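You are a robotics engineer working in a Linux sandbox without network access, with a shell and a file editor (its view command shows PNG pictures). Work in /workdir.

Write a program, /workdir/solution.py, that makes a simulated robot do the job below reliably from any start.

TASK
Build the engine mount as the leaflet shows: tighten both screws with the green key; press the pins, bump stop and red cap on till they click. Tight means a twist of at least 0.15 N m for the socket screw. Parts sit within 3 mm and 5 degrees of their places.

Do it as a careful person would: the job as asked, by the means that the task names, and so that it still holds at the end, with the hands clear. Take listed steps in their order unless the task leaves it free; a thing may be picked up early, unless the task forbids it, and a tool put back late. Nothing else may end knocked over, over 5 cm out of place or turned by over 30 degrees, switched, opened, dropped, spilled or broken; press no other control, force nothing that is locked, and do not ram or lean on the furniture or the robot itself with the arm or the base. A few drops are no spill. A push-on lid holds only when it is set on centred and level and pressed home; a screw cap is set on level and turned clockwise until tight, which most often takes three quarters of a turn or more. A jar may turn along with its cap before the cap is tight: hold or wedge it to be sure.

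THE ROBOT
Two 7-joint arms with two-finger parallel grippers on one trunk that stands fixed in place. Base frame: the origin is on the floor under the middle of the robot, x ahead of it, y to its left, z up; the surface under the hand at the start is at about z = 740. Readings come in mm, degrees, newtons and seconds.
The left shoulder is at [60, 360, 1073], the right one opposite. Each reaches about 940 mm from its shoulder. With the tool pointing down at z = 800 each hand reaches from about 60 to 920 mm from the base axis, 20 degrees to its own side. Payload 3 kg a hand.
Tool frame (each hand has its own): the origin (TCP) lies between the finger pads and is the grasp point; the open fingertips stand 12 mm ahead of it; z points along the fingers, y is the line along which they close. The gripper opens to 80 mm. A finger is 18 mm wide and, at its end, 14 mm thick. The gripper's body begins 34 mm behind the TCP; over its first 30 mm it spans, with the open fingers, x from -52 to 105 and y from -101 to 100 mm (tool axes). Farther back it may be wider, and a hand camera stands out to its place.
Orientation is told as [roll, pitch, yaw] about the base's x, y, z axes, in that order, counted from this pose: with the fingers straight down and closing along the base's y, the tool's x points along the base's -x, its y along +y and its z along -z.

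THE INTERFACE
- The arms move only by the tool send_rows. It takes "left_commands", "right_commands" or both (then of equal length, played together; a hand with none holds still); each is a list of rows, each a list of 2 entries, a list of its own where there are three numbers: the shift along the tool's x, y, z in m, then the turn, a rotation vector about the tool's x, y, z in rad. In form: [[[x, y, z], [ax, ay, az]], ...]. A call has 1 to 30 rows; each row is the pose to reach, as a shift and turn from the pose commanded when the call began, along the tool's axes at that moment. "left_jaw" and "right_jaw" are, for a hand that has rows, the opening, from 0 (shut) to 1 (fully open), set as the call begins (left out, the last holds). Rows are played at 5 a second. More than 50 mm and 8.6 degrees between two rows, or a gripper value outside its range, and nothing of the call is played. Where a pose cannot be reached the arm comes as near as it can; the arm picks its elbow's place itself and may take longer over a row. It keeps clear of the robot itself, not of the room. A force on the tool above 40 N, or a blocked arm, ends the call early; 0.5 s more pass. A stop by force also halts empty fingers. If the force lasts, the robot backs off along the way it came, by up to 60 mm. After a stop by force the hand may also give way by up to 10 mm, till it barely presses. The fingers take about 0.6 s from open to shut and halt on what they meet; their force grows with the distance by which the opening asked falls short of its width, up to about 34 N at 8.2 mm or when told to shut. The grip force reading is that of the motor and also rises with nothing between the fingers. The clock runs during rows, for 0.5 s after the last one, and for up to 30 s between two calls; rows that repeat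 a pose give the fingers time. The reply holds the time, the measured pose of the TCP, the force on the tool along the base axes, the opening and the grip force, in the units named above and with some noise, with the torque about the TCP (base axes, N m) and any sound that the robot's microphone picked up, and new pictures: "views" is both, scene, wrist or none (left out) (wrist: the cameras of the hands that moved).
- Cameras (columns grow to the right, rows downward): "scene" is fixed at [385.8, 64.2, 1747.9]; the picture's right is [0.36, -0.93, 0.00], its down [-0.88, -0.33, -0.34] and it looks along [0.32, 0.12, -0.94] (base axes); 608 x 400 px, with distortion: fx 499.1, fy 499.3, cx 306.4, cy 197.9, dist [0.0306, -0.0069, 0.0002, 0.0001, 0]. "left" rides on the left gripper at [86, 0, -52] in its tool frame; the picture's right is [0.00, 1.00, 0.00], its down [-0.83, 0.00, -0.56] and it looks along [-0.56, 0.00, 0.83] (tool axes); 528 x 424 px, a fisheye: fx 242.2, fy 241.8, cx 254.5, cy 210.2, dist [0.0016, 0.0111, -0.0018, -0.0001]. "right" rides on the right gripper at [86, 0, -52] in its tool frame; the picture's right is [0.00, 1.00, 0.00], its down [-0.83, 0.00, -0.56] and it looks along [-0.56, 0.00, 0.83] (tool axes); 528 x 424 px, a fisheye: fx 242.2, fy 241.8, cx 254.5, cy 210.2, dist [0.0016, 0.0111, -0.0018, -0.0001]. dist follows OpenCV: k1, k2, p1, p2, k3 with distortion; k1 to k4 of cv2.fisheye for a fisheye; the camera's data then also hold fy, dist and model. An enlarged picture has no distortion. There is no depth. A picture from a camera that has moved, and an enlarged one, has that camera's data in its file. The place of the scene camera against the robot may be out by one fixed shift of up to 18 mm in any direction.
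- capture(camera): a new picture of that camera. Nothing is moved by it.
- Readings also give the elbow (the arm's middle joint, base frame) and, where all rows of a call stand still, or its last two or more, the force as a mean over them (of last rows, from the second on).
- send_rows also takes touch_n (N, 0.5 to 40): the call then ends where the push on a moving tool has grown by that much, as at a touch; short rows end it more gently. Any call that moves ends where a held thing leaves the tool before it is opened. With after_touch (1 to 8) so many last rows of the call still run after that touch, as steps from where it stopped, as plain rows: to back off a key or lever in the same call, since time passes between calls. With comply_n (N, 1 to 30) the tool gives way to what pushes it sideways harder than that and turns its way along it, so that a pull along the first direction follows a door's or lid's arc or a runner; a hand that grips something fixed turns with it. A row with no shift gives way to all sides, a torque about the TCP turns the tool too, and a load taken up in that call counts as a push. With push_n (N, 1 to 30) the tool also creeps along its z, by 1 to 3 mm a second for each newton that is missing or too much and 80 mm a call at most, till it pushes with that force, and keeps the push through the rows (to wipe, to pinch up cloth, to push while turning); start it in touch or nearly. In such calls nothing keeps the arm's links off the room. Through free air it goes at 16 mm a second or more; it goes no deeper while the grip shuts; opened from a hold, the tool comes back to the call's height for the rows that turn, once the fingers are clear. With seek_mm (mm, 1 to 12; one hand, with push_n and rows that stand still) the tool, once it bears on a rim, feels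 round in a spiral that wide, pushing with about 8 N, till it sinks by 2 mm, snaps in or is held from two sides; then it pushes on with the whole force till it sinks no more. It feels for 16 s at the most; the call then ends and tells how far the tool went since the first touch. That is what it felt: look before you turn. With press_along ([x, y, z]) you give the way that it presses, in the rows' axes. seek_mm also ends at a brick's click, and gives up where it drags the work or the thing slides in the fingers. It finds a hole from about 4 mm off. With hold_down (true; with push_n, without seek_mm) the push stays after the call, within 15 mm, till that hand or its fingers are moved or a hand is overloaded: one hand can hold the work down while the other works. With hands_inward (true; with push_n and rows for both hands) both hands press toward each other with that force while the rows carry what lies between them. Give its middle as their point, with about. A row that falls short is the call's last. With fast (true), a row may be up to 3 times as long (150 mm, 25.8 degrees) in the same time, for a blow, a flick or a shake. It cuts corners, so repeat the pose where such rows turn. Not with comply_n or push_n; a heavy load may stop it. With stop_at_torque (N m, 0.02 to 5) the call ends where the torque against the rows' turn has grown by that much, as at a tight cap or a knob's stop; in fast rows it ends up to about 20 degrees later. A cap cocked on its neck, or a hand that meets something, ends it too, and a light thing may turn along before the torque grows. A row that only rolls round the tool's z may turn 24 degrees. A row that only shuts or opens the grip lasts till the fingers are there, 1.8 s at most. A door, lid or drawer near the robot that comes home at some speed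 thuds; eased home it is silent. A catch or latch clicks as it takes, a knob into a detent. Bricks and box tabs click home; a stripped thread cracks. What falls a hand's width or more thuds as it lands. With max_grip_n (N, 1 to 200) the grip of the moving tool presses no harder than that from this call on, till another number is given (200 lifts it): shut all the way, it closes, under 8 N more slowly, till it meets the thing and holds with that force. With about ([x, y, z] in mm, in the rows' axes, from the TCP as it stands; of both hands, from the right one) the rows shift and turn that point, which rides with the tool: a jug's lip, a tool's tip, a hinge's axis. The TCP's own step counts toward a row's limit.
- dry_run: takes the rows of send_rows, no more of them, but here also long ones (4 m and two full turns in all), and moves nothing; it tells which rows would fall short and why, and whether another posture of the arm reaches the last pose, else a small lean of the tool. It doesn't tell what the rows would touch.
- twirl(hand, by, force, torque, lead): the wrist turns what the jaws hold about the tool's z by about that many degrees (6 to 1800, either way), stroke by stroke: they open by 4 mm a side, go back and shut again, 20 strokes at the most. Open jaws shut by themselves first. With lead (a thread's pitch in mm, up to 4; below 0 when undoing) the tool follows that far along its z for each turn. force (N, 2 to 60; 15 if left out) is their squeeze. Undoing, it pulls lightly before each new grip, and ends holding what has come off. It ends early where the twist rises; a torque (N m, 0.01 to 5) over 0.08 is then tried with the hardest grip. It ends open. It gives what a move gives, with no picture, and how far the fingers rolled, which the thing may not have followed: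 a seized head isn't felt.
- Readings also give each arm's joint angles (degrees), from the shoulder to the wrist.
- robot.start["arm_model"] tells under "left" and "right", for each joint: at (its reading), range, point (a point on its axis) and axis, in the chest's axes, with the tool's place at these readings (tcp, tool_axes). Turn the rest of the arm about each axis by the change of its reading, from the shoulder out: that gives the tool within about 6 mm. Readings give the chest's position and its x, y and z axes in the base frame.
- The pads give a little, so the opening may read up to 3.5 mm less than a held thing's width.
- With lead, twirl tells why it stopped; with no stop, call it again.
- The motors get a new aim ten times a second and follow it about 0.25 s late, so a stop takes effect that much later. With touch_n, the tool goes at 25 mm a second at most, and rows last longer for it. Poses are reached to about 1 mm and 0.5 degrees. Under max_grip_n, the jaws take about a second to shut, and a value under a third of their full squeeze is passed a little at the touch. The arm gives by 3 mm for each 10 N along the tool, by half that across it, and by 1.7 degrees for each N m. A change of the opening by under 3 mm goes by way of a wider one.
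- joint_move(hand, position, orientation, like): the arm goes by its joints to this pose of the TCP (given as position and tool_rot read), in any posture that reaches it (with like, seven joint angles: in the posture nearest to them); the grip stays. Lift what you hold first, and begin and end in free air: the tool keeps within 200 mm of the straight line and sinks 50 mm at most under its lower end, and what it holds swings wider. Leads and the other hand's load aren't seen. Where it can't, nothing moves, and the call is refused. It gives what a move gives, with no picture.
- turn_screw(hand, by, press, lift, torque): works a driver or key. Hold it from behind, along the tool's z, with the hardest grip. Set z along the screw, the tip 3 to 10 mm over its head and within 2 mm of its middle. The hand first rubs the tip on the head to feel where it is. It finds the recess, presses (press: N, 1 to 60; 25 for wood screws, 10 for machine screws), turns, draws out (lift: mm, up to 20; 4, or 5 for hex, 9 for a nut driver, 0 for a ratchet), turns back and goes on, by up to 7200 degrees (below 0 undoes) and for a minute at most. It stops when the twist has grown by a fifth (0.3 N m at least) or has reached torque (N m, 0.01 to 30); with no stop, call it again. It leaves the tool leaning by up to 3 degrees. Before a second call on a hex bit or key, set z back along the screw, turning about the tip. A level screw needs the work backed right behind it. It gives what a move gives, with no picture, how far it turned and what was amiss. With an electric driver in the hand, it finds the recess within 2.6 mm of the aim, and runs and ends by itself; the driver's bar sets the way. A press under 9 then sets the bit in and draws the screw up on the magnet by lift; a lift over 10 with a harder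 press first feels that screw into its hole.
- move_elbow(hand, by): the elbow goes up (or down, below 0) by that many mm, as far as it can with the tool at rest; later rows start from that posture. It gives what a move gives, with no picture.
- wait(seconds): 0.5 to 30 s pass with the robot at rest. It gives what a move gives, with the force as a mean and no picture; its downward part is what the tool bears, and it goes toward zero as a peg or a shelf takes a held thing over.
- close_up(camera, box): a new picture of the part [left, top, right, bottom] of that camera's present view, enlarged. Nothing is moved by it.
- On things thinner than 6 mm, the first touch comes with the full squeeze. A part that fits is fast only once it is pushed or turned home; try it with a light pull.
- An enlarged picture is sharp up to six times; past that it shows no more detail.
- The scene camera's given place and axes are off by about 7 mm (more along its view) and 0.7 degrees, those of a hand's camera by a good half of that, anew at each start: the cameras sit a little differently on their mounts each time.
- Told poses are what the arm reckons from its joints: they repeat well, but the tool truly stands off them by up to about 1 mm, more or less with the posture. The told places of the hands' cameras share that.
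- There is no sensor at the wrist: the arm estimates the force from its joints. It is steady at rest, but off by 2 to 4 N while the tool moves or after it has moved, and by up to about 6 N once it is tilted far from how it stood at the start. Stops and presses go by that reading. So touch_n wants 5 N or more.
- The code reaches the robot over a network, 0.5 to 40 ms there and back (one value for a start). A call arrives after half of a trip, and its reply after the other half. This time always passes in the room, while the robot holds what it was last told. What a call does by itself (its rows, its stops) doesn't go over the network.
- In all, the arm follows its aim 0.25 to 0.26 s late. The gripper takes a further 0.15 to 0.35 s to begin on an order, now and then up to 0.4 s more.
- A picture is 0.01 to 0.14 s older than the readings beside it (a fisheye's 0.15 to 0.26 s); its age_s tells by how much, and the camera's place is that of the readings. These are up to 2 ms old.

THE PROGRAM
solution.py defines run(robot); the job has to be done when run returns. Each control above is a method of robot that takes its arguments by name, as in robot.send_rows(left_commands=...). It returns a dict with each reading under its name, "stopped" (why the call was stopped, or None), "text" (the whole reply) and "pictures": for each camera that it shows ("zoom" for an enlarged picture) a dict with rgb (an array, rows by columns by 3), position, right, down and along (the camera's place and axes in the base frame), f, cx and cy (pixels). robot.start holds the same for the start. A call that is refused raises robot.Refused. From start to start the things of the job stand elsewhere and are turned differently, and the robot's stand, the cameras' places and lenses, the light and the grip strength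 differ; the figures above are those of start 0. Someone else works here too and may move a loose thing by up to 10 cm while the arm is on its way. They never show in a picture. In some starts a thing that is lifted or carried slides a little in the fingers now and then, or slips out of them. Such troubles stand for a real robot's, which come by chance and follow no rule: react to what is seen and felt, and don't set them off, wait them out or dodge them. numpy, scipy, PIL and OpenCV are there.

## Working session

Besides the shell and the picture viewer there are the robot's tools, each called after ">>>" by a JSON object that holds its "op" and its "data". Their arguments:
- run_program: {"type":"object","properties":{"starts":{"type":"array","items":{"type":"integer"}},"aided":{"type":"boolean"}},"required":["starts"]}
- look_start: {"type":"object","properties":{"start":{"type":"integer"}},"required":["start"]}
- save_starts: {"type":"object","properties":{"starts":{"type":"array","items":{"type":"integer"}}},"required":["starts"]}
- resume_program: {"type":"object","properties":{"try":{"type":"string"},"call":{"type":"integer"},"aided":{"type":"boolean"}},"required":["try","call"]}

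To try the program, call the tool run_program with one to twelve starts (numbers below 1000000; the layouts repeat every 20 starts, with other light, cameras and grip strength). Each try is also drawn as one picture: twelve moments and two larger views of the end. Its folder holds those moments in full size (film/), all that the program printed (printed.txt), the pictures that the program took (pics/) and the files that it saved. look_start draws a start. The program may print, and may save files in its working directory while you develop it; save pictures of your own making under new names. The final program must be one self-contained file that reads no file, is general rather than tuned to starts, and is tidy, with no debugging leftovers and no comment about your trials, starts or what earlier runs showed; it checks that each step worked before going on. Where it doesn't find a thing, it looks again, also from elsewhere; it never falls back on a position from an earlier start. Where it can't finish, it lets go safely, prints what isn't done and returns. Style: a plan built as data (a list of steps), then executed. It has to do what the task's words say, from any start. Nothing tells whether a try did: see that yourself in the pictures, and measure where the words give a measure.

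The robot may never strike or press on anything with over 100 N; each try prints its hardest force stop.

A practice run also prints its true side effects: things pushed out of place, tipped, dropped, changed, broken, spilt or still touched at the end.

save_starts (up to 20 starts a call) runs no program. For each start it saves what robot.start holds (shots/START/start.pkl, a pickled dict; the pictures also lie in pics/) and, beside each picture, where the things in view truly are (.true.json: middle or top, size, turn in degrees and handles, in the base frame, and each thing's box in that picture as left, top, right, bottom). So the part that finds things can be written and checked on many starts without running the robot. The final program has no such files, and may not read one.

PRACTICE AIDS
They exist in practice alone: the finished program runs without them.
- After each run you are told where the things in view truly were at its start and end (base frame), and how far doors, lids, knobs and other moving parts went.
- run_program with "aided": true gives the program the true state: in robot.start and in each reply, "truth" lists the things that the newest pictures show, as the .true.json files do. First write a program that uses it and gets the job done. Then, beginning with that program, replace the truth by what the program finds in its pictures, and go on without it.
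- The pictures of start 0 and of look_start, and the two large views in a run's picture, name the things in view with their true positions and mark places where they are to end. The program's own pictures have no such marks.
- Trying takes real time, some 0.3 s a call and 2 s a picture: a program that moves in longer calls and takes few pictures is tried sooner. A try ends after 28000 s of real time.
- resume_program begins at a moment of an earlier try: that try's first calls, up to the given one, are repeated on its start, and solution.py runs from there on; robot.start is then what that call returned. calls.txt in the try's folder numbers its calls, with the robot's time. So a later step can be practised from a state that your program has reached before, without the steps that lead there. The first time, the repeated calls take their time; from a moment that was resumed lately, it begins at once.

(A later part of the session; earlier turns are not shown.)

```bash
cd /workdir && sed -n 401,800p src/60_job.py
```

```text
        for shape, place in seat.marks:
            mark = goal.at(place)
            picture = self.look_down_on(hand, mark.position, stance.heading, stance.lean)
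            pose = search(shape, [picture], [mark], grid([7, 7, 0], 0.4), 0.5)
            pose, share = refine(shape, [picture], pose, [3, 3, 0, 0, 0, 0], 0.8)
            note("sight", pose.position, pose.position - mark.position, share, show=(picture, shape, pose))
            if share < 0.3:
                raise Trouble(f"the seat for the {seat.kind.name} doesn't show")
            places.append(mark.position)
            shifts.append(pose.position - mark.position)
        turn = wrap(bearing(np.diff(np.add(places, shifts), axis=0)) - bearing(np.diff(places, axis=0))).sum()
        mouth = Pose(goal.position + np.mean(shifts, axis=0), spin(goal.yaw + turn))
        if seat.inner:
            pose = search(seat.inner, [picture], [goal], grid([1.5, 1.5, 0], 0.15), 0.25)
            pose, share = refine(seat.inner, [picture], pose, [2, 2, 0, 0, 0, 0], 0.3)
            note("inner", pose.position - goal.position, share, show=(picture, seat.inner, pose))
            return mouth, pose if share > 0.4 else goal
        return mouth, mouth

    def height_above(self, hand, seat, goal, thing):
        """How far above its seat a part shows."""
        kind, middle = seat.kind, goal.at(seat.depth / 2 * UP)
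        frame = np.vstack([Thing(kind, pose).frame(4) for pose in (goal, goal.at(seat.depth * UP))])
        picture = hand.look(frame, self.bench.hiding(goal.position, [thing]))
        pose = search(kind.shape, [picture], [middle], grid([0.6, 0.6, seat.depth / 2 + 2], 0.6), 0.8)
        upright = Pose(at_height(goal.position, pose.position[2]), goal.axes)
        pose, _ = refine(kind.shape, [picture], pose, [0.1, 0.1, 3, 0, 0, kind.period > 0], 1.0, upright)
        note("placed", pose.position - goal.position, agreement(kind.shape, picture, pose, 0.8), show=(picture, kind.shape, pose))
        if agreement(kind.shape, picture, pose, 0.8) < 0.3:
            raise Trouble(f"the {kind.name} doesn't show on its seat")
        return pose.position[2] - goal.position[2]

    def fit(self, seat):
        """Brings a part to its seat and home."""
        if seat.name in self.fitted:
            return
        kind, goal = seat.kind, self.fixture.pose.at(seat.place)
        sweep = THREAD_SWEEP * (kind is SCREW)
        places = stances(self.bench, Thing(kind, goal.at(seat.short * UP)), 2.5, period=kind.period, sweep=sweep)
        transfer = self.choose(kind, goal, places)
        hand, thing = self.hands[transfer.pick.side], transfer.thing
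        mouth, goal = self.sight(hand, seat, goal, transfer.place)
        self.pick(thing, transfer.pick)
        self.bring(hand, mouth.at(seat.short * UP), transfer.place.heading, seat.depth - seat.short + 3, sweep)
        for _ in range(3):
            seat.finish(self, hand, goal.at(seat.short * UP))
            stance = replace(transfer.place, heading=hand.heading)
            self.let_go(hand)
            height = 0 if kind.peg else self.height_above(hand, seat, goal, thing)
            if height < seat.short + 3:
                thing.pose = goal.at(seat.short * UP * (kind is SCREW))
                self.fitted[seat.name] = thing
                return
            thing.pose.position = goal.outward(height * UP)
            self.grasp(thing, stance)
        raise Trouble(f"the {kind.name} doesn't stay down")

    def slide_home(self, hand, goal, beyond=1.5):
        """Lowers the held thing all the way, feeling for the way in wherever it sticks."""
        for attempt in range(5):
            hand.lower(goal.position - beyond * UP, 8, straight=attempt > 0)
            if hand.load_pose.position[2] < goal.position[2] + 1.8:
                return
            hand.feel_in(9 + 2 * attempt, 3 + attempt // 2)
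        raise Trouble(f"the {hand.load.kind.name} doesn't go down")

    def press_home(self, hand, goal):
        """Presses the held part in till it clicks."""
        hand.sounds.clear()
        hand.lower(goal.position, 8)
        if hand.load_pose.position[2] > goal.position[2] + 6:
            hand.feel_in(9)
        for force, beyond in ((25, 10), (36, 18)):
            if "snap" not in hand.sounds:
                hand.lower(goal.position - beyond * UP, force, straight=True)
        if "snap" not in hand.sounds:
            raise Trouble(f"the {hand.load.kind.name} didn't click")
        hand.move(hand.tcp)

    def start_thread(self, hand, goal):
        """Sets the held screw into its post and turns it with the fingers till a light pull shows that it has caught."""
        heading = hand.heading
        hand.lower(goal.position + 2 * UP, 8, straight=True)
        if hand.load_pose.position[2] > goal.position[2] + 3.5:
            hand.feel_in(8)
        hand.move(hand.tcp_for(goal.position + 2 * UP))
        for attempt in range(4):
            hand.lower(goal.position - 5 * UP, 7, straight=True)
            if hand.load_pose.position[2] > goal.position[2] + 1.2:
                hand.feel_in(8)
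            resting = hand.load_pose.position
            hand.turn_load(resting - (2 + attempt) * UP, np.linspace(heading, heading - THREAD_SWEEP, 5))
            pressed = hand.tcp
            hand.move(pressed + 4 * UP, step=3, rest=2)
            note("pull", hand.tcp - pressed, resting - goal.position, hand=hand)
            if hand.tcp[2] < pressed[2] + 1.8:
                hand.move(pressed)
                return
            hand.turn_load(resting + UP, np.linspace(heading - THREAD_SWEEP, heading, 5))
        raise Trouble("the screw's thread doesn't catch")

    # ------------------------------------------------------------ the key

    def take_key(self):
        """Takes the key so that it has long strokes over both screws."""
        key, screws = self.standing_key(), [thing for thing in self.fitted.values() if thing.kind is SCREW]

        def rating(stance):
            ranges = [stroke_range(stance.side, screw.pose.outward((HANDLE + 2) * UP), stance.lean) for screw in screws]
            strokes = [(high - low - 9) // 60 + min(comfort, 1.5) for low, high, comfort in ranges]
            return min(strokes, default=0) + min(stance.worth, 0.6)

        stance = max(ways_to_take(self.bench, key).values(), key=rating, default=None)
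        if stance is None:
            raise Trouble("the hands find no way to take the key")
        self.pick(key, stance)
        return self.hands[stance.side]

    def sight_socket(self, hand, screw, bore):
        """Measures where a screw's head is and how its socket stands; bore is where the screw comes to sit."""
        picture = hand.look(screw.frame(7))
        for start, reach in ((screw.pose.position, [3, 3, 0]), (bore + 4 * UP, [1.2, 1.2, 4.5])):
            pose = search(head_shape, [picture], [Pose(start)], grid(reach, 0.3), 0.4)
            pose, _ = refine(head_shape, [picture], pose, [2, 2, 0, 0, 0, 0], 0.6)
            share = agreement(head_shape, picture, pose)
            note("socket", pose.position, pose.position - bore, share, wrap(socket_turn(picture, pose.outward(8 * UP)) - screw.pose.yaw, 60), show=(picture, head_shape, pose))
            if share > 0.35 and np.linalg.norm((pose.position - bore)[:2]) < 3.5:
                screw.pose = Pose(pose.position, spin(socket_turn(picture, pose.outward(8 * UP))))
                return
        raise Trouble("the screw's head doesn't show")

    def enter_socket(self, hand, screw, bore, high, misses):
        """Sets the key into a screw's socket, at a heading that leaves a long stroke; tells whether it went in."""
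        def matching():
            return high - (high - hand.heading - screw.pose.yaw + hand.load_pose.yaw + 90) % 60

        hand.turn_load(screw.pose.outward(25 * UP), np.linspace(hand.heading, matching(), 9), step=6, turn=8)
        hand.recentre()
        self.check_load(hand)
        if misses:
            hand.turn_load(screw.pose.outward(25 * UP), [hand.heading], step=6)
            self.sight_socket(hand, screw, bore)
        top, heading, lean = screw.pose.outward(8 * UP), matching(), upright_lean(hand.held)
        hand.move(hand.tcp_for(top + 4 * UP, heading, lean), heading, lean, step=5, turn=5, rest=2)
        hand.recentre()
        hand.lower(top - (SOCKET_DEPTH + 2.5) * UP, 7, step=4)
        if misses > 1 and hand.load_pose.position[2] > top[2] - 3:
            hand.feel_in(8)
        return abs(hand.load_pose.position[2] - top[2] + SOCKET_DEPTH + 0.5) < 3

    def draw_key(self, hand):
        """Takes the twist off the key and draws it straight up, rocking it if it sticks."""
        tip = hand.load_pose.position
        for turn in (5, -3, 6, -3):
            hand.turn_load(hand.load_pose.position, [hand.heading + turn])
            if not hand.move(hand.tcp_for(tip + 9 * UP), step=4, touch_n=14):
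                return
            note("STUCK", hand.load_pose.position - tip, hand=hand)
        raise Trouble("the key sticks in the socket")

    def tighten(self, seat):
        """Turns a screw down with the key, stroke by stroke, till it is seated and the twist has risen twice running."""
        hand = self.key_holder() or self.take_key()
        screw, bore = self.fitted[seat.name], self.fixture.pose.outward(seat.place)
        _, high, _ = stroke_range(hand.side, screw.pose.outward((HANDLE + 2) * UP), hand.lean)
        self.travel(hand, hand.tcp_for(screw.pose.outward(25 * UP), high - 30), high - 30, hand.lean,
                    travel_height(KEY, hand.hold, hand.lean))
        self.sight_socket(hand, screw, bore)
        misses = 0
        for _ in range(70):
            low, high, _ = stroke_range(hand.side, screw.pose.outward((HANDLE + 2) * UP), hand.lean)
            if not self.enter_socket(hand, screw, bore, high, misses):
                misses += 1
                note("MISS", misses, hand.load_pose.position - screw.pose.position)
                self.draw_key(hand)
                if misses > 6:
                    raise Trouble("the key doesn't go into the socket")
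                continue
            misses, first, start = 0, hand.heading, hand.load_pose.position
            axis = at_height(screw.pose.position, start[2])
            tight = hand.turn_load(axis - 1.5 * UP, np.linspace(first, low, 13), stop_at_torque=0.35)
            end = hand.load_pose.position
            height = screw.pose.position[2] - THREAD_PITCH * max(first - hand.heading - 6, 0) / 360
            height += 0.3 * (end[2] + SOCKET_DEPTH - 8 - height)
            note("stroke", tight, first, hand.heading, hand.lean, start - axis, end - axis, end[2] + SOCKET_DEPTH - 8, height, hand.reading("moment"), hand.force)
            tight = tight and hand.turn_load(end - UP, hand.heading - np.arange(2, 25, 2), turn=2, stop_at_torque=0.4)
            screw.pose = Pose(at_height(axis, max(height, bore[2] - 0.5)), spin(hand.load_pose.yaw + 96))
            self.draw_key(hand)
            if tight and height < bore[2] + 2.2:
                note("tight", height - bore[2], hand=hand)
                return
        raise Trouble("the screw doesn't come tight")

    def return_key(self):
        """Sets the key into its stand as it stood, unless it is there."""
        if self.key_holder():
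            self.put_back(self.key_holder(), self.key_home)
        key = self.standing_key()
        if np.linalg.norm(key.pose.position - self.key_home.position) > 8:
            places = stances(self.bench, Thing(KEY, self.key_home), 2.5, [key])
            transfer = best_transfer(key, self.key_home, ways_to_take(self.bench, key), places)
            if not transfer.thing:
                raise Trouble("the hands find no way to bring the key to its stand")
            self.carry(transfer)

    # ------------------------------------------------------------ when something goes wrong

    def put_back(self, hand, goal=None):
        """Sets the held thing down at a goal, or else where it came from."""
        goal = goal or hand.load.pose
        heading, _ = self.stance_for_load(hand, goal, bearing(goal.position - SHOULDER[hand.side]) + 180)
        self.set_down(hand, goal, heading)

    def empty(self, hand):
        """Puts back what a hand holds, or else lets it down on a free spot however it lies in the fingers."""
        if hand.holds():
            with contextlib.suppress(Trouble):
                self.put_back(hand)
        if hand.holds():
            spot = next(self.bench.free_spots(hand.load, hand.tcp), hand.tool).position
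            height = travel_height(hand.load.kind, hand.hold, hand.lean)
            with contextlib.suppress(Trouble):
                self.travel(hand, at_height(spot, height), hand.heading, hand.lean, height)
                hand.move(at_height(hand.aim, TABLE + 15), step=5, touch_n=8)
            hand.grip(hand.hold.width + 10)
        hand.load = None

    def seek(self, kind, points):
        """The thing of a kind that shows best near one of these points, in close looks from three sides."""
        best, least = None, 0.45
        for point in itertools.islice(points, 6):
            pictures = [self.look_down_on(self.hands["left" if point[1] + aside > 0 else "right"], point, 180, 0,
                                          25 + 1.6 * kind.size, np.array([-60 * (aside != 0), aside, 0]))
                        for aside in (0, 100, -100)]
            thing, share = fit_fallen(kind, pictures, point, self.bench.things)
            for picture in pictures * (thing is not None):
                note("seek", kind.name, point, share, thing.pose.position, thing.pose.tilt, bearing(thing.pose.axes[:, 2]), thing.lowest(), show=(picture, kind.shape, thing.pose))
            if share > least:
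                best, least = thing, share
            if share > 0.65:
                break
        return best

    def homes(self, thing):
        """The poses at which a thing may stand ready."""
        if thing.kind is KEY:
            return [self.key_home, self.key_home.spun(180)]
        if thing.kind.peg:
            return [Pose(hole) for hole in self.empty_holes()]
        near = (thing.pose.position + self.fixture.pose.position) / 2 - [120, 0, 0]
        return list(itertools.islice(self.bench.free_spots(thing, near), 12))

    def turnover(self, thing, fallen):
        """The transfer that stands a fallen thing where it belongs, or else lays it so that this can be done."""
        kind, homes = thing.kind, [Thing(thing.kind, home) for home in self.homes(thing)]
        direct = best_turnover(self.bench, fallen, homes)
        if direct.worth > 0.25 or len(kind.rests) == 1 or not homes:
            return direct
        shoulder = SHOULDER["left" if homes[0].pose.position[1] > 0 else "right"]
        near = np.array([700, np.clip(thing.pose.position[1], -200, 200), TABLE])
        for spot in itertools.islice(self.bench.free_spots(Thing(replace(kind, period=0), thing.pose), near), 20):
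            tilt = min(kind.rests, key=lambda rest: abs(rest - 90))
            toward = bearing(shoulder - spot.position)
            waist = spot.position + spin(toward) @ [kind.waist - (kind.height - kind.peg) / 2, 0, 0]
            lying = as_it_lies(Thing(kind, resting(kind, waist, toward, tilt)))
            detour = best_turnover(self.bench, fallen, [lying])
            if detour.thing and best_turnover(self.bench, lying, homes).worth > direct.worth * (direct.worth > 0) + 0.1:
                return detour
        return direct

    def set_right(self, thing, pictures):
        """Takes a thing that was found anew into account, and moves it if it doesn't stand ready; tells whether it did."""
        kind, place = thing.kind, thing.pose.position
        ready = [home.position for home in self.homes(thing)] if kind.peg or kind is KEY else [at_height(place, TABLE)]
        ready = [home for home in ready if np.linalg.norm(home - place) < 2.5 and thing.pose.tilt < 6]
        fallen = Thing(kind, Pose(at_height(place, ready[0][2]), spin(thing.pose.yaw))) if ready else as_it_lies(thing)
        self.bench.things.append(fallen)
        self.bench.map_clutter(pictures)
        if not ready:
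            transfer = self.turnover(thing, fallen)
            note("turnover", kind.name, transfer.worth, transfer.pick, transfer.place, transfer.short, transfer.goal and (transfer.goal.pose.position, transfer.goal.kind is kind))
            if not transfer.thing:
                raise Trouble(f"the hands find no way to take the fallen {kind.name}")
            hand, goal = self.hands[transfer.pick.side], transfer.goal
            self.pick(fallen, transfer.pick)
            hand.load, hand.held = Thing(goal.kind, goal.pose), regarded(hand.held, fallen.kind, goal.kind)
            hand.hold = replace(goal.kind.grips[0], width=hand.hold.width)
            self.set_down(hand, goal.pose, transfer.place.heading, transfer.short)
        return not ready

    def retrieve(self):
        """Looks at the table anew, and closely at whatever is not where it was left; tells whether it moved something."""
        known, pictures = self.loose(*PARTS), self.corrected(self.overview())
        self.survey(pictures)
        strange = [thing for thing in self.loose(*PARTS) if all(
            other.kind is not thing.kind or np.linalg.norm(other.pose.position - thing.pose.position) > 5 for other in known)]
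        for kind in (KEY, *PARTS):
            doubted = [thing for thing in strange if thing.kind is kind]
            self.bench.things = [thing for thing in self.bench.things if thing not in doubted]
            for _ in range(self.wanted(kind) - len(self.loose(kind))):
                doubt = doubted.pop(0) if doubted else None
                spots = new_spots(kind, self.first_edges, edge_maps(pictures, self.bench.things), self.holes)
                thing = self.seek(kind, itertools.chain([doubt.pose.position + 10 * UP] if doubt else [], spots)) or doubt
                if thing and self.set_right(thing, pictures):
                    return True
        return False

    def recover(self):
        """Empties the hands, and sets right whatever has fallen."""
        for hand in self.hands.values():
            self.empty(hand)
        for _ in range(6 if self.first_edges else 0):
            if not self.retrieve():
                break

    def carry_out(self, step):
        """Does a step, and tries again after any trouble; tells whether it is done."""
        for attempt in range(5):
            try:
                if attempt:
                    self.recover()
                step.action(self, *step.arguments)
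                return True
            except (Trouble, self.robot.Refused) as trouble:
                print(f"{step.name}: {trouble}")
                note("TROUBLE", trouble)
        return False

    def withdraw(self):
        """Lets go of anything that is still held, and takes the hands away."""
        for hand in self.hands.values():
            with contextlib.suppress(Trouble, self.robot.Refused):
                self.empty(hand)
                self.park(hand)


# ---------------------------------------------------------------- the plan

@dataclass
class Step:
    name: str
    action: object
    arguments: tuple = ()


def on_each_post(name, kind, height, short=0.0):
    rise = POST_TOP - height
    return [Seat(f"{name} {number}", kind, post + height * UP, [(post_shape, rise * UP)], rise, Job.slide_home, short)
            for number, post in enumerate(POSTS, 1)]


def on_both_posts(kind, height):
    marks = [(post_shape, post + (POST_TOP - height) * UP) for post in POSTS]
    return Seat(kind.name, kind, height * UP, marks, POST_TOP - height, Job.slide_home)


def in_deck(name, kind, hole):
    return Seat(name, kind, hole + 30 * UP, [(hole_shape, 0 * UP)], kind.peg, Job.press_home)


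THREAD_SWEEP = 30
UNDER_ARM = [*on_each_post("lower ring", RING, 20, short=6), *on_each_post("bush", BUSH, 30)]
STACK = [on_both_posts(ARM, 30), *on_each_post("upper ring", RING, 62), on_both_posts(PLATE, POST_TOP)]
SCREWS = [Seat(f"screw {number}", SCREW, post + (POST_TOP + 5) * UP, [(hole_shape, 0 * UP)], SCREW.peg, Job.start_thread, 7, bore_shape)
          for number, post in enumerate(POSTS, 1)]
ON_DECK = [*(in_deck(f"pin {number}", PIN, hole) for number, hole in enumerate(PIN_HOLES, 1)),
           in_deck(STOP.name, STOP, STOP_HOLE), Seat(CAP.name, CAP, STUD + 30 * UP, [(stud_shape, 16 * UP)], 16, Job.press_home)]
SEATS = UNDER_ARM + STACK + SCREWS + ON_DECK

PLAN = [
    Step("find the parts", Job.set_out),
    *(Step(f"fit the {seat.name}", Job.fit, (seat,)) for seat in UNDER_ARM),
    Step("make room for the cast arm", Job.make_room),
    *(Step(f"fit the {seat.name}", Job.fit, (seat,)) for seat in STACK + SCREWS),
    *(Step(f"tighten {seat.name}", Job.tighten, (seat,)) for seat in SCREWS),
    Step("put the key back", Job.return_key),
    *(Step(f"press on the {seat.name}", Job.fit, (seat,)) for seat in ON_DECK),
    Step("leave the key in its stand", Job.return_key),
]


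def run(robot):
    job, steps = Job(robot), list(PLAN)
    while steps and job.carry_out(steps[0]):
        steps.pop(0)
    job.withdraw()
    print("not done: " + "; ".join(step.name for step in steps) if steps else "the engine mount is built")
```

```bash
cd /workdir && cat dev/devtools.py dev/full.py dev/e22.py && cat dev/t25.py dev/t26.py dev/t28.py dev/off.py dev/lg.sh
```

```text
import pickle, time
np.set_printoptions(precision=2, suppress=True, linewidth=200)
def rep(h, tag=''):
    L=h.reply
    extra={k:v for k,v in L.items() if k not in('text','pictures','time_s','truth','chest position','chest axes') and not k.startswith(('left_','right_')) and v and 'allow' not in k}
    print(f"{tag} {h.side[0]} t={L['time_s']} p={h.tcp} e={np.round(h.tcp-h.aim,1)} r={np.round(Rotation.from_matrix(h.axes@h.aim_axes.T).as_rotvec(degrees=True),1)} F={h.force} M={h.reading('moment')} w={h.width} g={h.reading('finger_force')} q={np.round(h.reading('joint angles')).astype(int)}",extra or '')
def go(h,p,c,t,**kw):
    return h.follow(route(h.side,[*h.aim,h.heading,h.lean],[*p,c,t],False),**kw)
def things(r):
    t=r['truth']
    return t['things'] if isinstance(t,dict) else t
def cube(p,r): return np.array(p)+np.array(list(itertools.product([-1,1],repeat=3)))*r
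def snap(pic,name,shape=None,pose=None,gain=1.3):
    im=np.clip(pic.rgb[:,:,::-1]*gain,0,255).astype(np.uint8).copy()
    if shape is not None:
        e=visible_edges(shape,pic,pose)
        for u,v in pic.project(pose.outward(e[:,:3])): cv2.circle(im,(int(u*16),int(v*16)),12,(0,0,255),-1,cv2.LINE_AA,4)
    cv2.imwrite(name+'.png',im)
import os, sys, io, traceback
SHOWN=[0]; NCALL=[0]; NPIC=[0]; TRUTH=[None]
def fmt(a):
    if isinstance(a,(float,np.floating)): return f'{a:.2f}'
    if isinstance(a,Stance): return f'<{a.side[0]} c{a.heading:.0f} t{a.lean} w{a.grip.width} tip{a.grip.tip} turn{a.grip.turn} {a.worth:.2f}>'
    return str(a)
def flat(p): return (p.position,p.axes)
TRUE_NAME={'ring':'ring','bush':'bush','cast arm':'mount arm','plate':'plate','screw':'screw','pin':'pin','bump stop':'bump','cap':'cap','key':'key'}
def middle(kind,pose): return pose.outward([-24.5*(kind is ARM),0,(kind.height-kind.peg)/2])
def note(*a,show=None,hand=None,text=False,bench=None,state=None):
    s=' '.join(fmt(x) for x in a)
    if show is not None:
        SHOWN[0]+=1; p=show[0]; s+=f' #{SHOWN[0]}'
        rec=dict(n=SHOWN[0],tag=a[0],pic=NPIC[0]-1,call=NCALL[0],data={k:v for k,v in p.data.items() if k!='rgb'},cam=(p.position,p.axes),blocks=[(flat(b[0]),b[1],b[2]) for b in p.blocks],
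                 tint=p.table_tint,pose=flat(show[2]),edges=show[2].outward(visible_edges(show[1],p,show[2])[:,:3]).astype(np.float32),truth=TRUTH[0])
        if state is not None:
            h=state; k=h.load.kind; rec.update(kind=k.name,tool=flat(h.tool),held=flat(h.held),grip=k.grips.index(h.hold),heading=h.heading,lean=h.lean,width=h.width,side=h.side,finger_offset=h.finger_offset)
            m=middle(k,h.load_pose); T=[t for t in TRUTH[0] or [] if TRUE_NAME[k.name] in t['name'] and 'centre' in t]
            if T:
                t=min(T,key=lambda t:np.linalg.norm(t['centre']-m)); s+=f" TRUE {(t['centre']-m)@spin(h.heading)} tilt {t.get('tilt')} vs {h.load_pose.tilt:.0f}"
        pickle.dump(rec,open('looks.pkl','ab'))
    if hand is not None:
        L=hand.reply; extra={k:v for k,v in L.items() if k not in('text','pictures','time_s','truth','chest position','chest axes','stopped') and not k.startswith(('left_','right_')) and v and 'allow' not in k}
        s+=f" | p={hand.tcp} F={hand.force} M={hand.reading('moment')} w={hand.width} q={np.round(hand.reading('joint angles')).astype(int)} "+' '.join(f'{k[:30]}: {str(v)[:(400 if text else 40)]}' for k,v in extra.items())
    if bench is not None:
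        im=np.dstack([np.clip(bench.clutter*2,0,255),bench.bare*90,np.max([t.clearance(CELLS)<=0 for t in bench.things],axis=0)*255]).astype(np.uint8)
        SHOWN[0]+=1; cv2.imwrite(f'v{SHOWN[0]:03d}_map.png',im[::-1,::-1])
    open('log.txt','a').write(f'[{NCALL[0]}] '+s+'\n')
class Counted:
    def __init__(s,r): s.r=r; s.start=r.start; s.Refused=r.Refused
    def __getattr__(s,n):
        f=getattr(s.r,n)
        def g(**k):
            NCALL[0]+=1; r=f(**k)
            if n=='close_up': NPIC[0]+=1; TRUTH[0]=things(r) if r.get('truth') else None
            for key in r:
                if ('sound' in key or 'hear' in key) and r[key]: note('SOUND',key,r[key])
            st=r.get('stopped')
            if st and not any(w in st for w in ('as much as was asked','bears again','amount asked')): note('STOP',st)
            return r
        return g
KINDS={k.name:k for k in (FIXTURE,TRAY,STAND,KEY,RING,BUSH,ARM,PLATE,SCREW,PIN,STOP,CAP)}
def save(job,name):
    def plain(o,memo):
        if isinstance(o,Kind): return ('@kind',o.name)
        if isinstance(o,Counted): return ('@robot',)
        if type(o).__name__ in ('Job','Hand','Thing','Pose','Bench','Grip','Stance'):
            if id(o) not in memo:
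                memo[id(o)]=m=['@obj',type(o).__name__,None]; m[2]={k:plain(v,memo) for k,v in o.__dict__.items()}
            return memo[id(o)]
        if isinstance(o,dict): return {k:plain(v,memo) for k,v in o.items() if k!='pictures'}
        if isinstance(o,list): return [plain(v,memo) for v in o]
        return o
    pickle.dump((plain(job,{}),NCALL[0]),open(name,'wb'))
def restore(name,robot):
    memo={}
    def real(o):
        if isinstance(o,tuple) and len(o) and isinstance(o[0],str) and o[0]=='@kind': return KINDS[o[1]]
        if isinstance(o,tuple) and len(o) and isinstance(o[0],str) and o[0]=='@robot': return robot
        if isinstance(o,list) and len(o) and isinstance(o[0],str) and o[0]=='@obj':
            if id(o) not in memo:
                memo[id(o)]=x=object.__new__(globals()[o[1]]); x.__dict__.update({k:real(v) for k,v in o[2].items()})
            return memo[id(o)]
        if isinstance(o,dict): return {k:real(v) for k,v in o.items()}
        if isinstance(o,list): return [real(v) for v in o]
        return o
    j,NCALL[0]=pickle.load(open(name,'rb')); return real(j)
def steps(job,first=0,last=99):
    for i,step in list(enumerate(PLAN))[first:last]:
        if i: save(job,f'state{i}.pkl')
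        note('== STEP',i,step.name,'t',max(h.reply['time_s'] for h in job.hands.values()),'cpu',round(time.process_time()),time.strftime('%H:%M:%S'))
        try:
            if not job.carry_out(step): print('FAILED',i,step.name); note('FAILED'); break
        except Exception:
            note(traceback.format_exc()); print(traceback.format_exc()[-600:]); return
    else: save(job,f'state{i+1}.pkl')
    if last==99: job.withdraw()
    note('== END')
def run(robot):
    steps(Job(Counted(robot)))
def drop(job,kind,rng):
    seat=[s for s in SEATS if s.kind is (SCREW if kind is KEY else kind)][int(rng.integers(2))*(kind in (SCREW,PIN,BUSH,RING))]
    goal=job.fixture.pose.at(seat.place)
    opts=[(t,s) for t in job.loose(kind) for s in ways_to_take(job.bench,t).values()]
    if not opts: note('no way',kind.name); return
    thing,st=max(opts,key=lambda o:o[1].worth-.01*abs(o[1].lean-20)-o[1].grip.drawback); hand=job.hands[st.side]; p0=thing.pose.position.copy()
    job.pick(thing,st); h=travel_height(kind,hand.hold,hand.lean); hand.move(at_height(hand.aim,h),step=25)
    way=(goal.position-p0)*[1,1,0]
    if kind in (CAP,BUSH):
        share=rng.uniform(0,.3); hand.move(hand.aim+share*way,lean=hand.lean-25); hand.move(hand.aim-(h-TABLE-85)*UP); hand.move(hand.aim,lean=hand.lean-0,opening=st.grip.width+8,rest=6)
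    else:
        share=rng.uniform(0,.8); hand.move(hand.aim+share*way,rest=0); hand.move(hand.aim+unit(way)*50,step=15,opening=st.grip.width+8,rest=6)
    hand.load=None; job.bench.things.remove(thing); hand.move(at_height(hand.aim,980))
    return hand,p0+share*way
def run(robot):
    job=Job(Counted(robot)); job.set_out(); save(job,'state1.pkl')
    rng=np.random.default_rng(int(abs(job.fixture.pose.position).sum()*100)); seen=[]
    for kind in (PIN,CAP,BUSH,PIN,SCREW,BUSH,STOP,RING,KEY,PLATE,ARM):
        try:
            r=drop(job,kind,rng)
            if not r: continue
            hand,at=r; hand.look(hand.aim+CUBE*[400,400,0]-240*UP)
            T=[t for t in TRUTH[0] or [] if TRUE_NAME[kind.name] in t['name'] and 'centre' in t and t['centre'][2]>700 and t['name']+str(t.get('id')) not in ()
               and all(np.linalg.norm(middle(kind,o.pose)-t['centre'])>5 for o in job.loose(kind)) and all(np.linalg.norm(np.array(t['centre'])-c)>3 for c in seen)]
            if not T: note('lost',kind.name); continue
            t=min(T,key=lambda t:np.linalg.norm((t['centre']-at)[:2])); c=np.array(t['centre']); seen.append(c)
            hand=job.hands['left' if c[1]>0 else 'right']; point=at_height(c+rng.uniform(-8,8,3),750)
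            for beside in ((0,0,0),(-60,100,0),(-60,-100,0)):
                p=job.look_down_on(hand,point,180,0,25+1.6*kind.radius+20*(kind is KEY),beside); note('close',kind.name,c,t['tilt'],point,show=(p,stud_shape,Pose(c)))
            if kind in (BUSH,STOP):
                pics=job.corrected(job.overview())
                for p in pics: note('overview',show=(p,stud_shape,Pose(np.array([700,0,740.]))))
                save(job,f'state_{SHOWN[0]}.pkl')
        except (Trouble,robot.Refused) as e:
            note('TROUBLE',kind.name,e)
            for hand in job.hands.values(): hand.grip(80); hand.load=None
from looks import *
import re
def cases(runs=(61,63,66,67,69)):
    out=[]
    for s in runs:
        for l in [l for l in open(f'/workdir/runs/034_start{s}/log.txt') if '] close' in l][::3]:
            m=re.match(r'\[\d+\] close (.*) \[(.*)\] (\d+) \[(.*)\] #(\d+)',l); out.append((s,int(m[5]),KINDS[m[1]],np.array(m[2].split(),float),int(m[3]),np.array(m[4].split(),float)))
    return out
LL={}
def pics_of(s,n):
    if s not in LL: LL[s]=looks(f'034_start{s}')
    return [pic_of(LL[s][n+i]) for i in range(3)]
def crop(im,p,c,r,size=150):
    u,v=p.project(c); h=r/pixel_size(p,c); M=np.array([[size/2/h,0,size/2-u*size/2/h],[0,size/2/h,size/2-v*size/2/h]]); return cv2.warpAffine(im,M,(size,size),flags=cv2.INTER_AREA)
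if __name__=='__main__':
    C=cases(); print(len(C),[(k.name,t) for s,n,k,c,t,p in C])
    ims=[]
    for s,n,k,c,t,pt in C:
        if k in (PIN,BUSH) and t not in (0,180):
            P=pics_of(s,n); ims+=[crop(bgr(p,1.2),p,c,26,170) for p in P]
    print(pixel_size(P[0],c)); sheet(ims,9)
from t25 import *
import time,multiprocessing as mp
K=float(os.environ.get('K',.03)); M=float(os.environ.get('M',1.5))
def outline_maps(pic,point):
    mm=1/pixel_size(pic,point)
    soft=cv2.GaussianBlur(np.log(pic.rgb+10),(0,0),1.3)
    gx,gy=(cv2.Sobel(soft,-1,*o)*1.3*2.5/8 for o in((1,0),(0,1)))
    busy=cv2.GaussianBlur(np.sqrt((gx**2+gy**2).mean(-1)),(0,0),.4*mm)
    maps=[]
    for a in np.radians(np.arange(16)*22.5):
        c,s=np.cos(a),np.sin(a)
        step=np.maximum(np.sqrt(((gx*c+gy*s)**2).mean(-1))-np.sqrt(((gy*c-gx*s)**2).mean(-1)),0).astype(np.float32)
        beyond=cv2.warpAffine(busy,np.float32([[1,0,-c*1.6*mm],[0,1,-s*1.6*mm]]),busy.shape[::-1])
        maps.append(step**2/(step**2+K**2+(M*beyond)**2))
    return np.array(maps)
def widened(maps,r):
    k=cv2.getStructuringElement(cv2.MORPH_ELLIPSE,(2*int(r)+1,)*2)
    return np.array([cv2.GaussianBlur(cv2.dilate(m,k),(0,0),max(r/2,.5)) for m in maps])
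def scan(shape,pics,maps,poses,shifts):
    best=(-1,None)
    for t in poses:
        sc=np.zeros(len(shifts))
        for p,m in zip(pics,maps):
            e=shape(t.inward(p.position)); e=e[::max(1,len(e)//60)]
            n=edge_pixels(p,t,e)[1]; b=np.round(bearing(n)/22.5).astype(int)%16
            px=np.clip(p.project(t.outward(e[:,:3])+shifts[:,None])+.5,0,np.array(m.shape[:0:-1])-1).astype(int)
            sc+=m[b,px[...,1],px[...,0]].mean(1)/len(pics)
        if sc.max()>best[0]: best=(sc.max(),Pose(t.position+shifts[sc.argmax()],t.axes))
    return best
def lowest(shape,pose): return pose.outward(shape(pose.inward(pose.position+[900,0,0]))[:,:3])[:,2].min() if shape.flag else pose.position[2]-22
def fit2(kind,pics,point):
    shape,step=placed(kind.shape,Pose(-kind.waist*UP)),1.2+kind.radius/40
    shape.flag=kind is not ARM
    maps=[outline_maps(p,point) for p in pics]
    W={r:[widened(m,r/pixel_size(p,point)) for p,m in zip(pics,maps)] for r in (step*.7,.35)}
    coarse,fine=W.values(); reach=12+kind.radius; G=[]
    for tilt in kind.rests:
        for sector in range(0,360 if tilt%180 else max(kind.period,1),30):
            poses=[Pose(point,spin(y)@turned([0,tilt,0])) for y in range(sector,sector+30,6)][:None if tilt%180 or kind.period else 1]
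            _,pose=scan(shape,pics[:1],coarse,poses,grid([reach,reach,0],step))
            ray=unit(pics[0].position-pose.position)
            shifts=(grid([step,step,0],step)+(np.arange(-1,45,step)+TABLE-lowest(shape,pose))[:,None,None]*ray/ray[2]).reshape(-1,3)
            G.append(scan(shape,pics,coarse,[pose],shifts))
    G.sort(key=lambda g:-g[0]); F=[]
    for s0,pose in G[:6]:
        for lean,sp,maps_,st in ((24,8,coarse,step),(8,4,coarse,step/2),(3,1.5,fine,.5)):
            leans=[pose.changed(np.array([0,0,0,*t])) for t in grid([lean,lean,0],sp)]
            s,pose=scan(shape,pics,maps_,leans,grid([2*st,2*st,3*st],st))
        if lowest(shape,pose)>TABLE-3.5: F.append((s,s0,pose.at(-kind.waist*UP)))
    F.sort(key=lambda g:-g[0]); return F or [(0,0,pose)]
def work(a):
    s,n,kn,c,tilt,pt=a; kind=KINDS[kn]; pics=pics_of(s,n); t=time.time()
    F=fit2(kind,pics,pt); sc,s0,pose=F[0]; err=middle(kind,pose)-c
    other=[f[0] for f in F if np.linalg.norm(f[2].position-pose.position)>4]
    txt=f"{s} {n} {kind.name} tilt {tilt} got {pose.tilt:.0f} err {np.round(err,1)} score {sc:.2f} coarse {s0:.2f} next {max(other,default=0):.2f} t {time.time()-t:.0f} {'BAD'*int(np.linalg.norm(err)>3.5)}"
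    return txt,[crop(draw(p,kind.shape,pose,gain=1.2),p,c,kind.radius+18,170) for p in pics]
if __name__=='__main__':
    jobs=[(s,n,k.name,c,t,p) for s,n,k,c,t,p in cases() if any(a in k.name for a in sys.argv[1:])]
    with mp.Pool(2) as P: R=P.map(work,jobs)
    for t,_ in R: print(t)
    sheet([i for _,ims in R for i in ims],9)
from looks import *
def edge_maps(pictures,things):
    blocks=[b for t in things for b in t.blocks(4)]; out=[]
    for p in pictures:
        soft=cv2.GaussianBlur(np.log(p.rgb+10),(0,0),1.0)
        e=np.sqrt(sum(cv2.Sobel(soft,-1,*o)**2 for o in((1,0),(0,1))).mean(-1))/8
        pts=CELLS+10*UP; seen=p.sees(pts,blocks)
        out.append((p.sample(p.project(pts),e)*seen,seen))
    return out
def over(run,job,which):
    fs=sorted(glob.glob(f'/workdir/runs/{run}/pics/*_zoom.png'),key=lambda s:int(s.split('/')[-1].split('_')[0]))
    J=[json.load(open(f[:-4]+'.json')) for f in fs]; P=np.array([j['position'] for j in J])
    starts=[i for i in range(len(fs)-5) if np.abs(P[i:i+6]-P[:6]).max()<15]; i=starts[which]; out=[]
    for k in range(6):
        h=job.hands['left' if k<3 else 'right']; d=dict(J[i+k],rgb=cv2.imread(fs[i+k])[:,:,::-1])
        told=np.column_stack([d['right'],d['down'],d['along']]); axes=told@h.camera_axes.T; h.reply=dict(h.reply)
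        h.reply[h.side+'_position']=np.array(d['position'])-axes@h.camera_place; h.reply[h.side+'_tool_rot']=Rotation.from_matrix(axes@np.diag([-1.,1,-1])).as_euler('xyz',degrees=True); h.reply[h.side+'_width']=80
        out.append(Picture(d,h.mount,h.blocks(),h.table_tint))
    return out
if __name__=='__main__':
    ims=[]
    for run,n,which,kind,true in (('033_start31',16,1,PIN,(748,-243)),('033_start30',18,2,CAP,(676,-77)),('033_start33',4,1,BUSH,(757,218))):
        j0,j=state(run,1),state(run,n); fixed=(FIXTURE,TRAY,STAND)
        A=edge_maps(over(run,j0,0),[t for t in j0.bench.things if t.kind not in fixed])
        known=[t for t in j.bench.things if t.kind not in fixed and (t.kind is not kind or t in j.fitted.values())]
        B=edge_maps(over(run,j,which),known)
        new=sum(np.clip(b-1.3*ndimage.maximum_filter(a,3)-.015,0,.05) for (a,_),(b,_) in zip(A,B))/np.maximum(sum(s for _,s in B),1.5)
        sm=ndimage.gaussian_filter(new,6/CELL); s=sm.copy(); o=[]
        for _ in range(6):
            c=np.unravel_index(s.argmax(),s.shape); o.append(f"{s[c]*1000:.1f}@{CELLS[c][:2].round()}{'*'*int(np.linalg.norm(CELLS[c][:2]-true)<20)}"); s[np.linalg.norm(CELLS-CELLS[c],axis=-1)<30]=0
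        print(run,*o); ims.append(cv2.cvtColor(np.clip(new*8000,0,255).astype(np.uint8)[::-1,::-1],cv2.COLOR_GRAY2BGR))
    sheet(ims,1)
from view import *
exec(open('/workdir/dev/devtools.py').read())
import core
def note(*a,**k): print(*(fmt(x) for x in a))
core.note=note
def state(run,n): return restore(f'/workdir/runs/{run}/state{n}.pkl',None)
#!/bin/bash
# lg.sh run pattern : compact log
grep -v -e "clutter" -e "gripped" /workdir/runs/$1/log.txt | sed -e 's/ q=\[[^]]*\]//; s/ M=\[[^]]*\]//; s/stopped in row.*//; s/  */ /g; s/\[ /[/g; s/ \]/]/g' | cut -c1-${2:-170}
```

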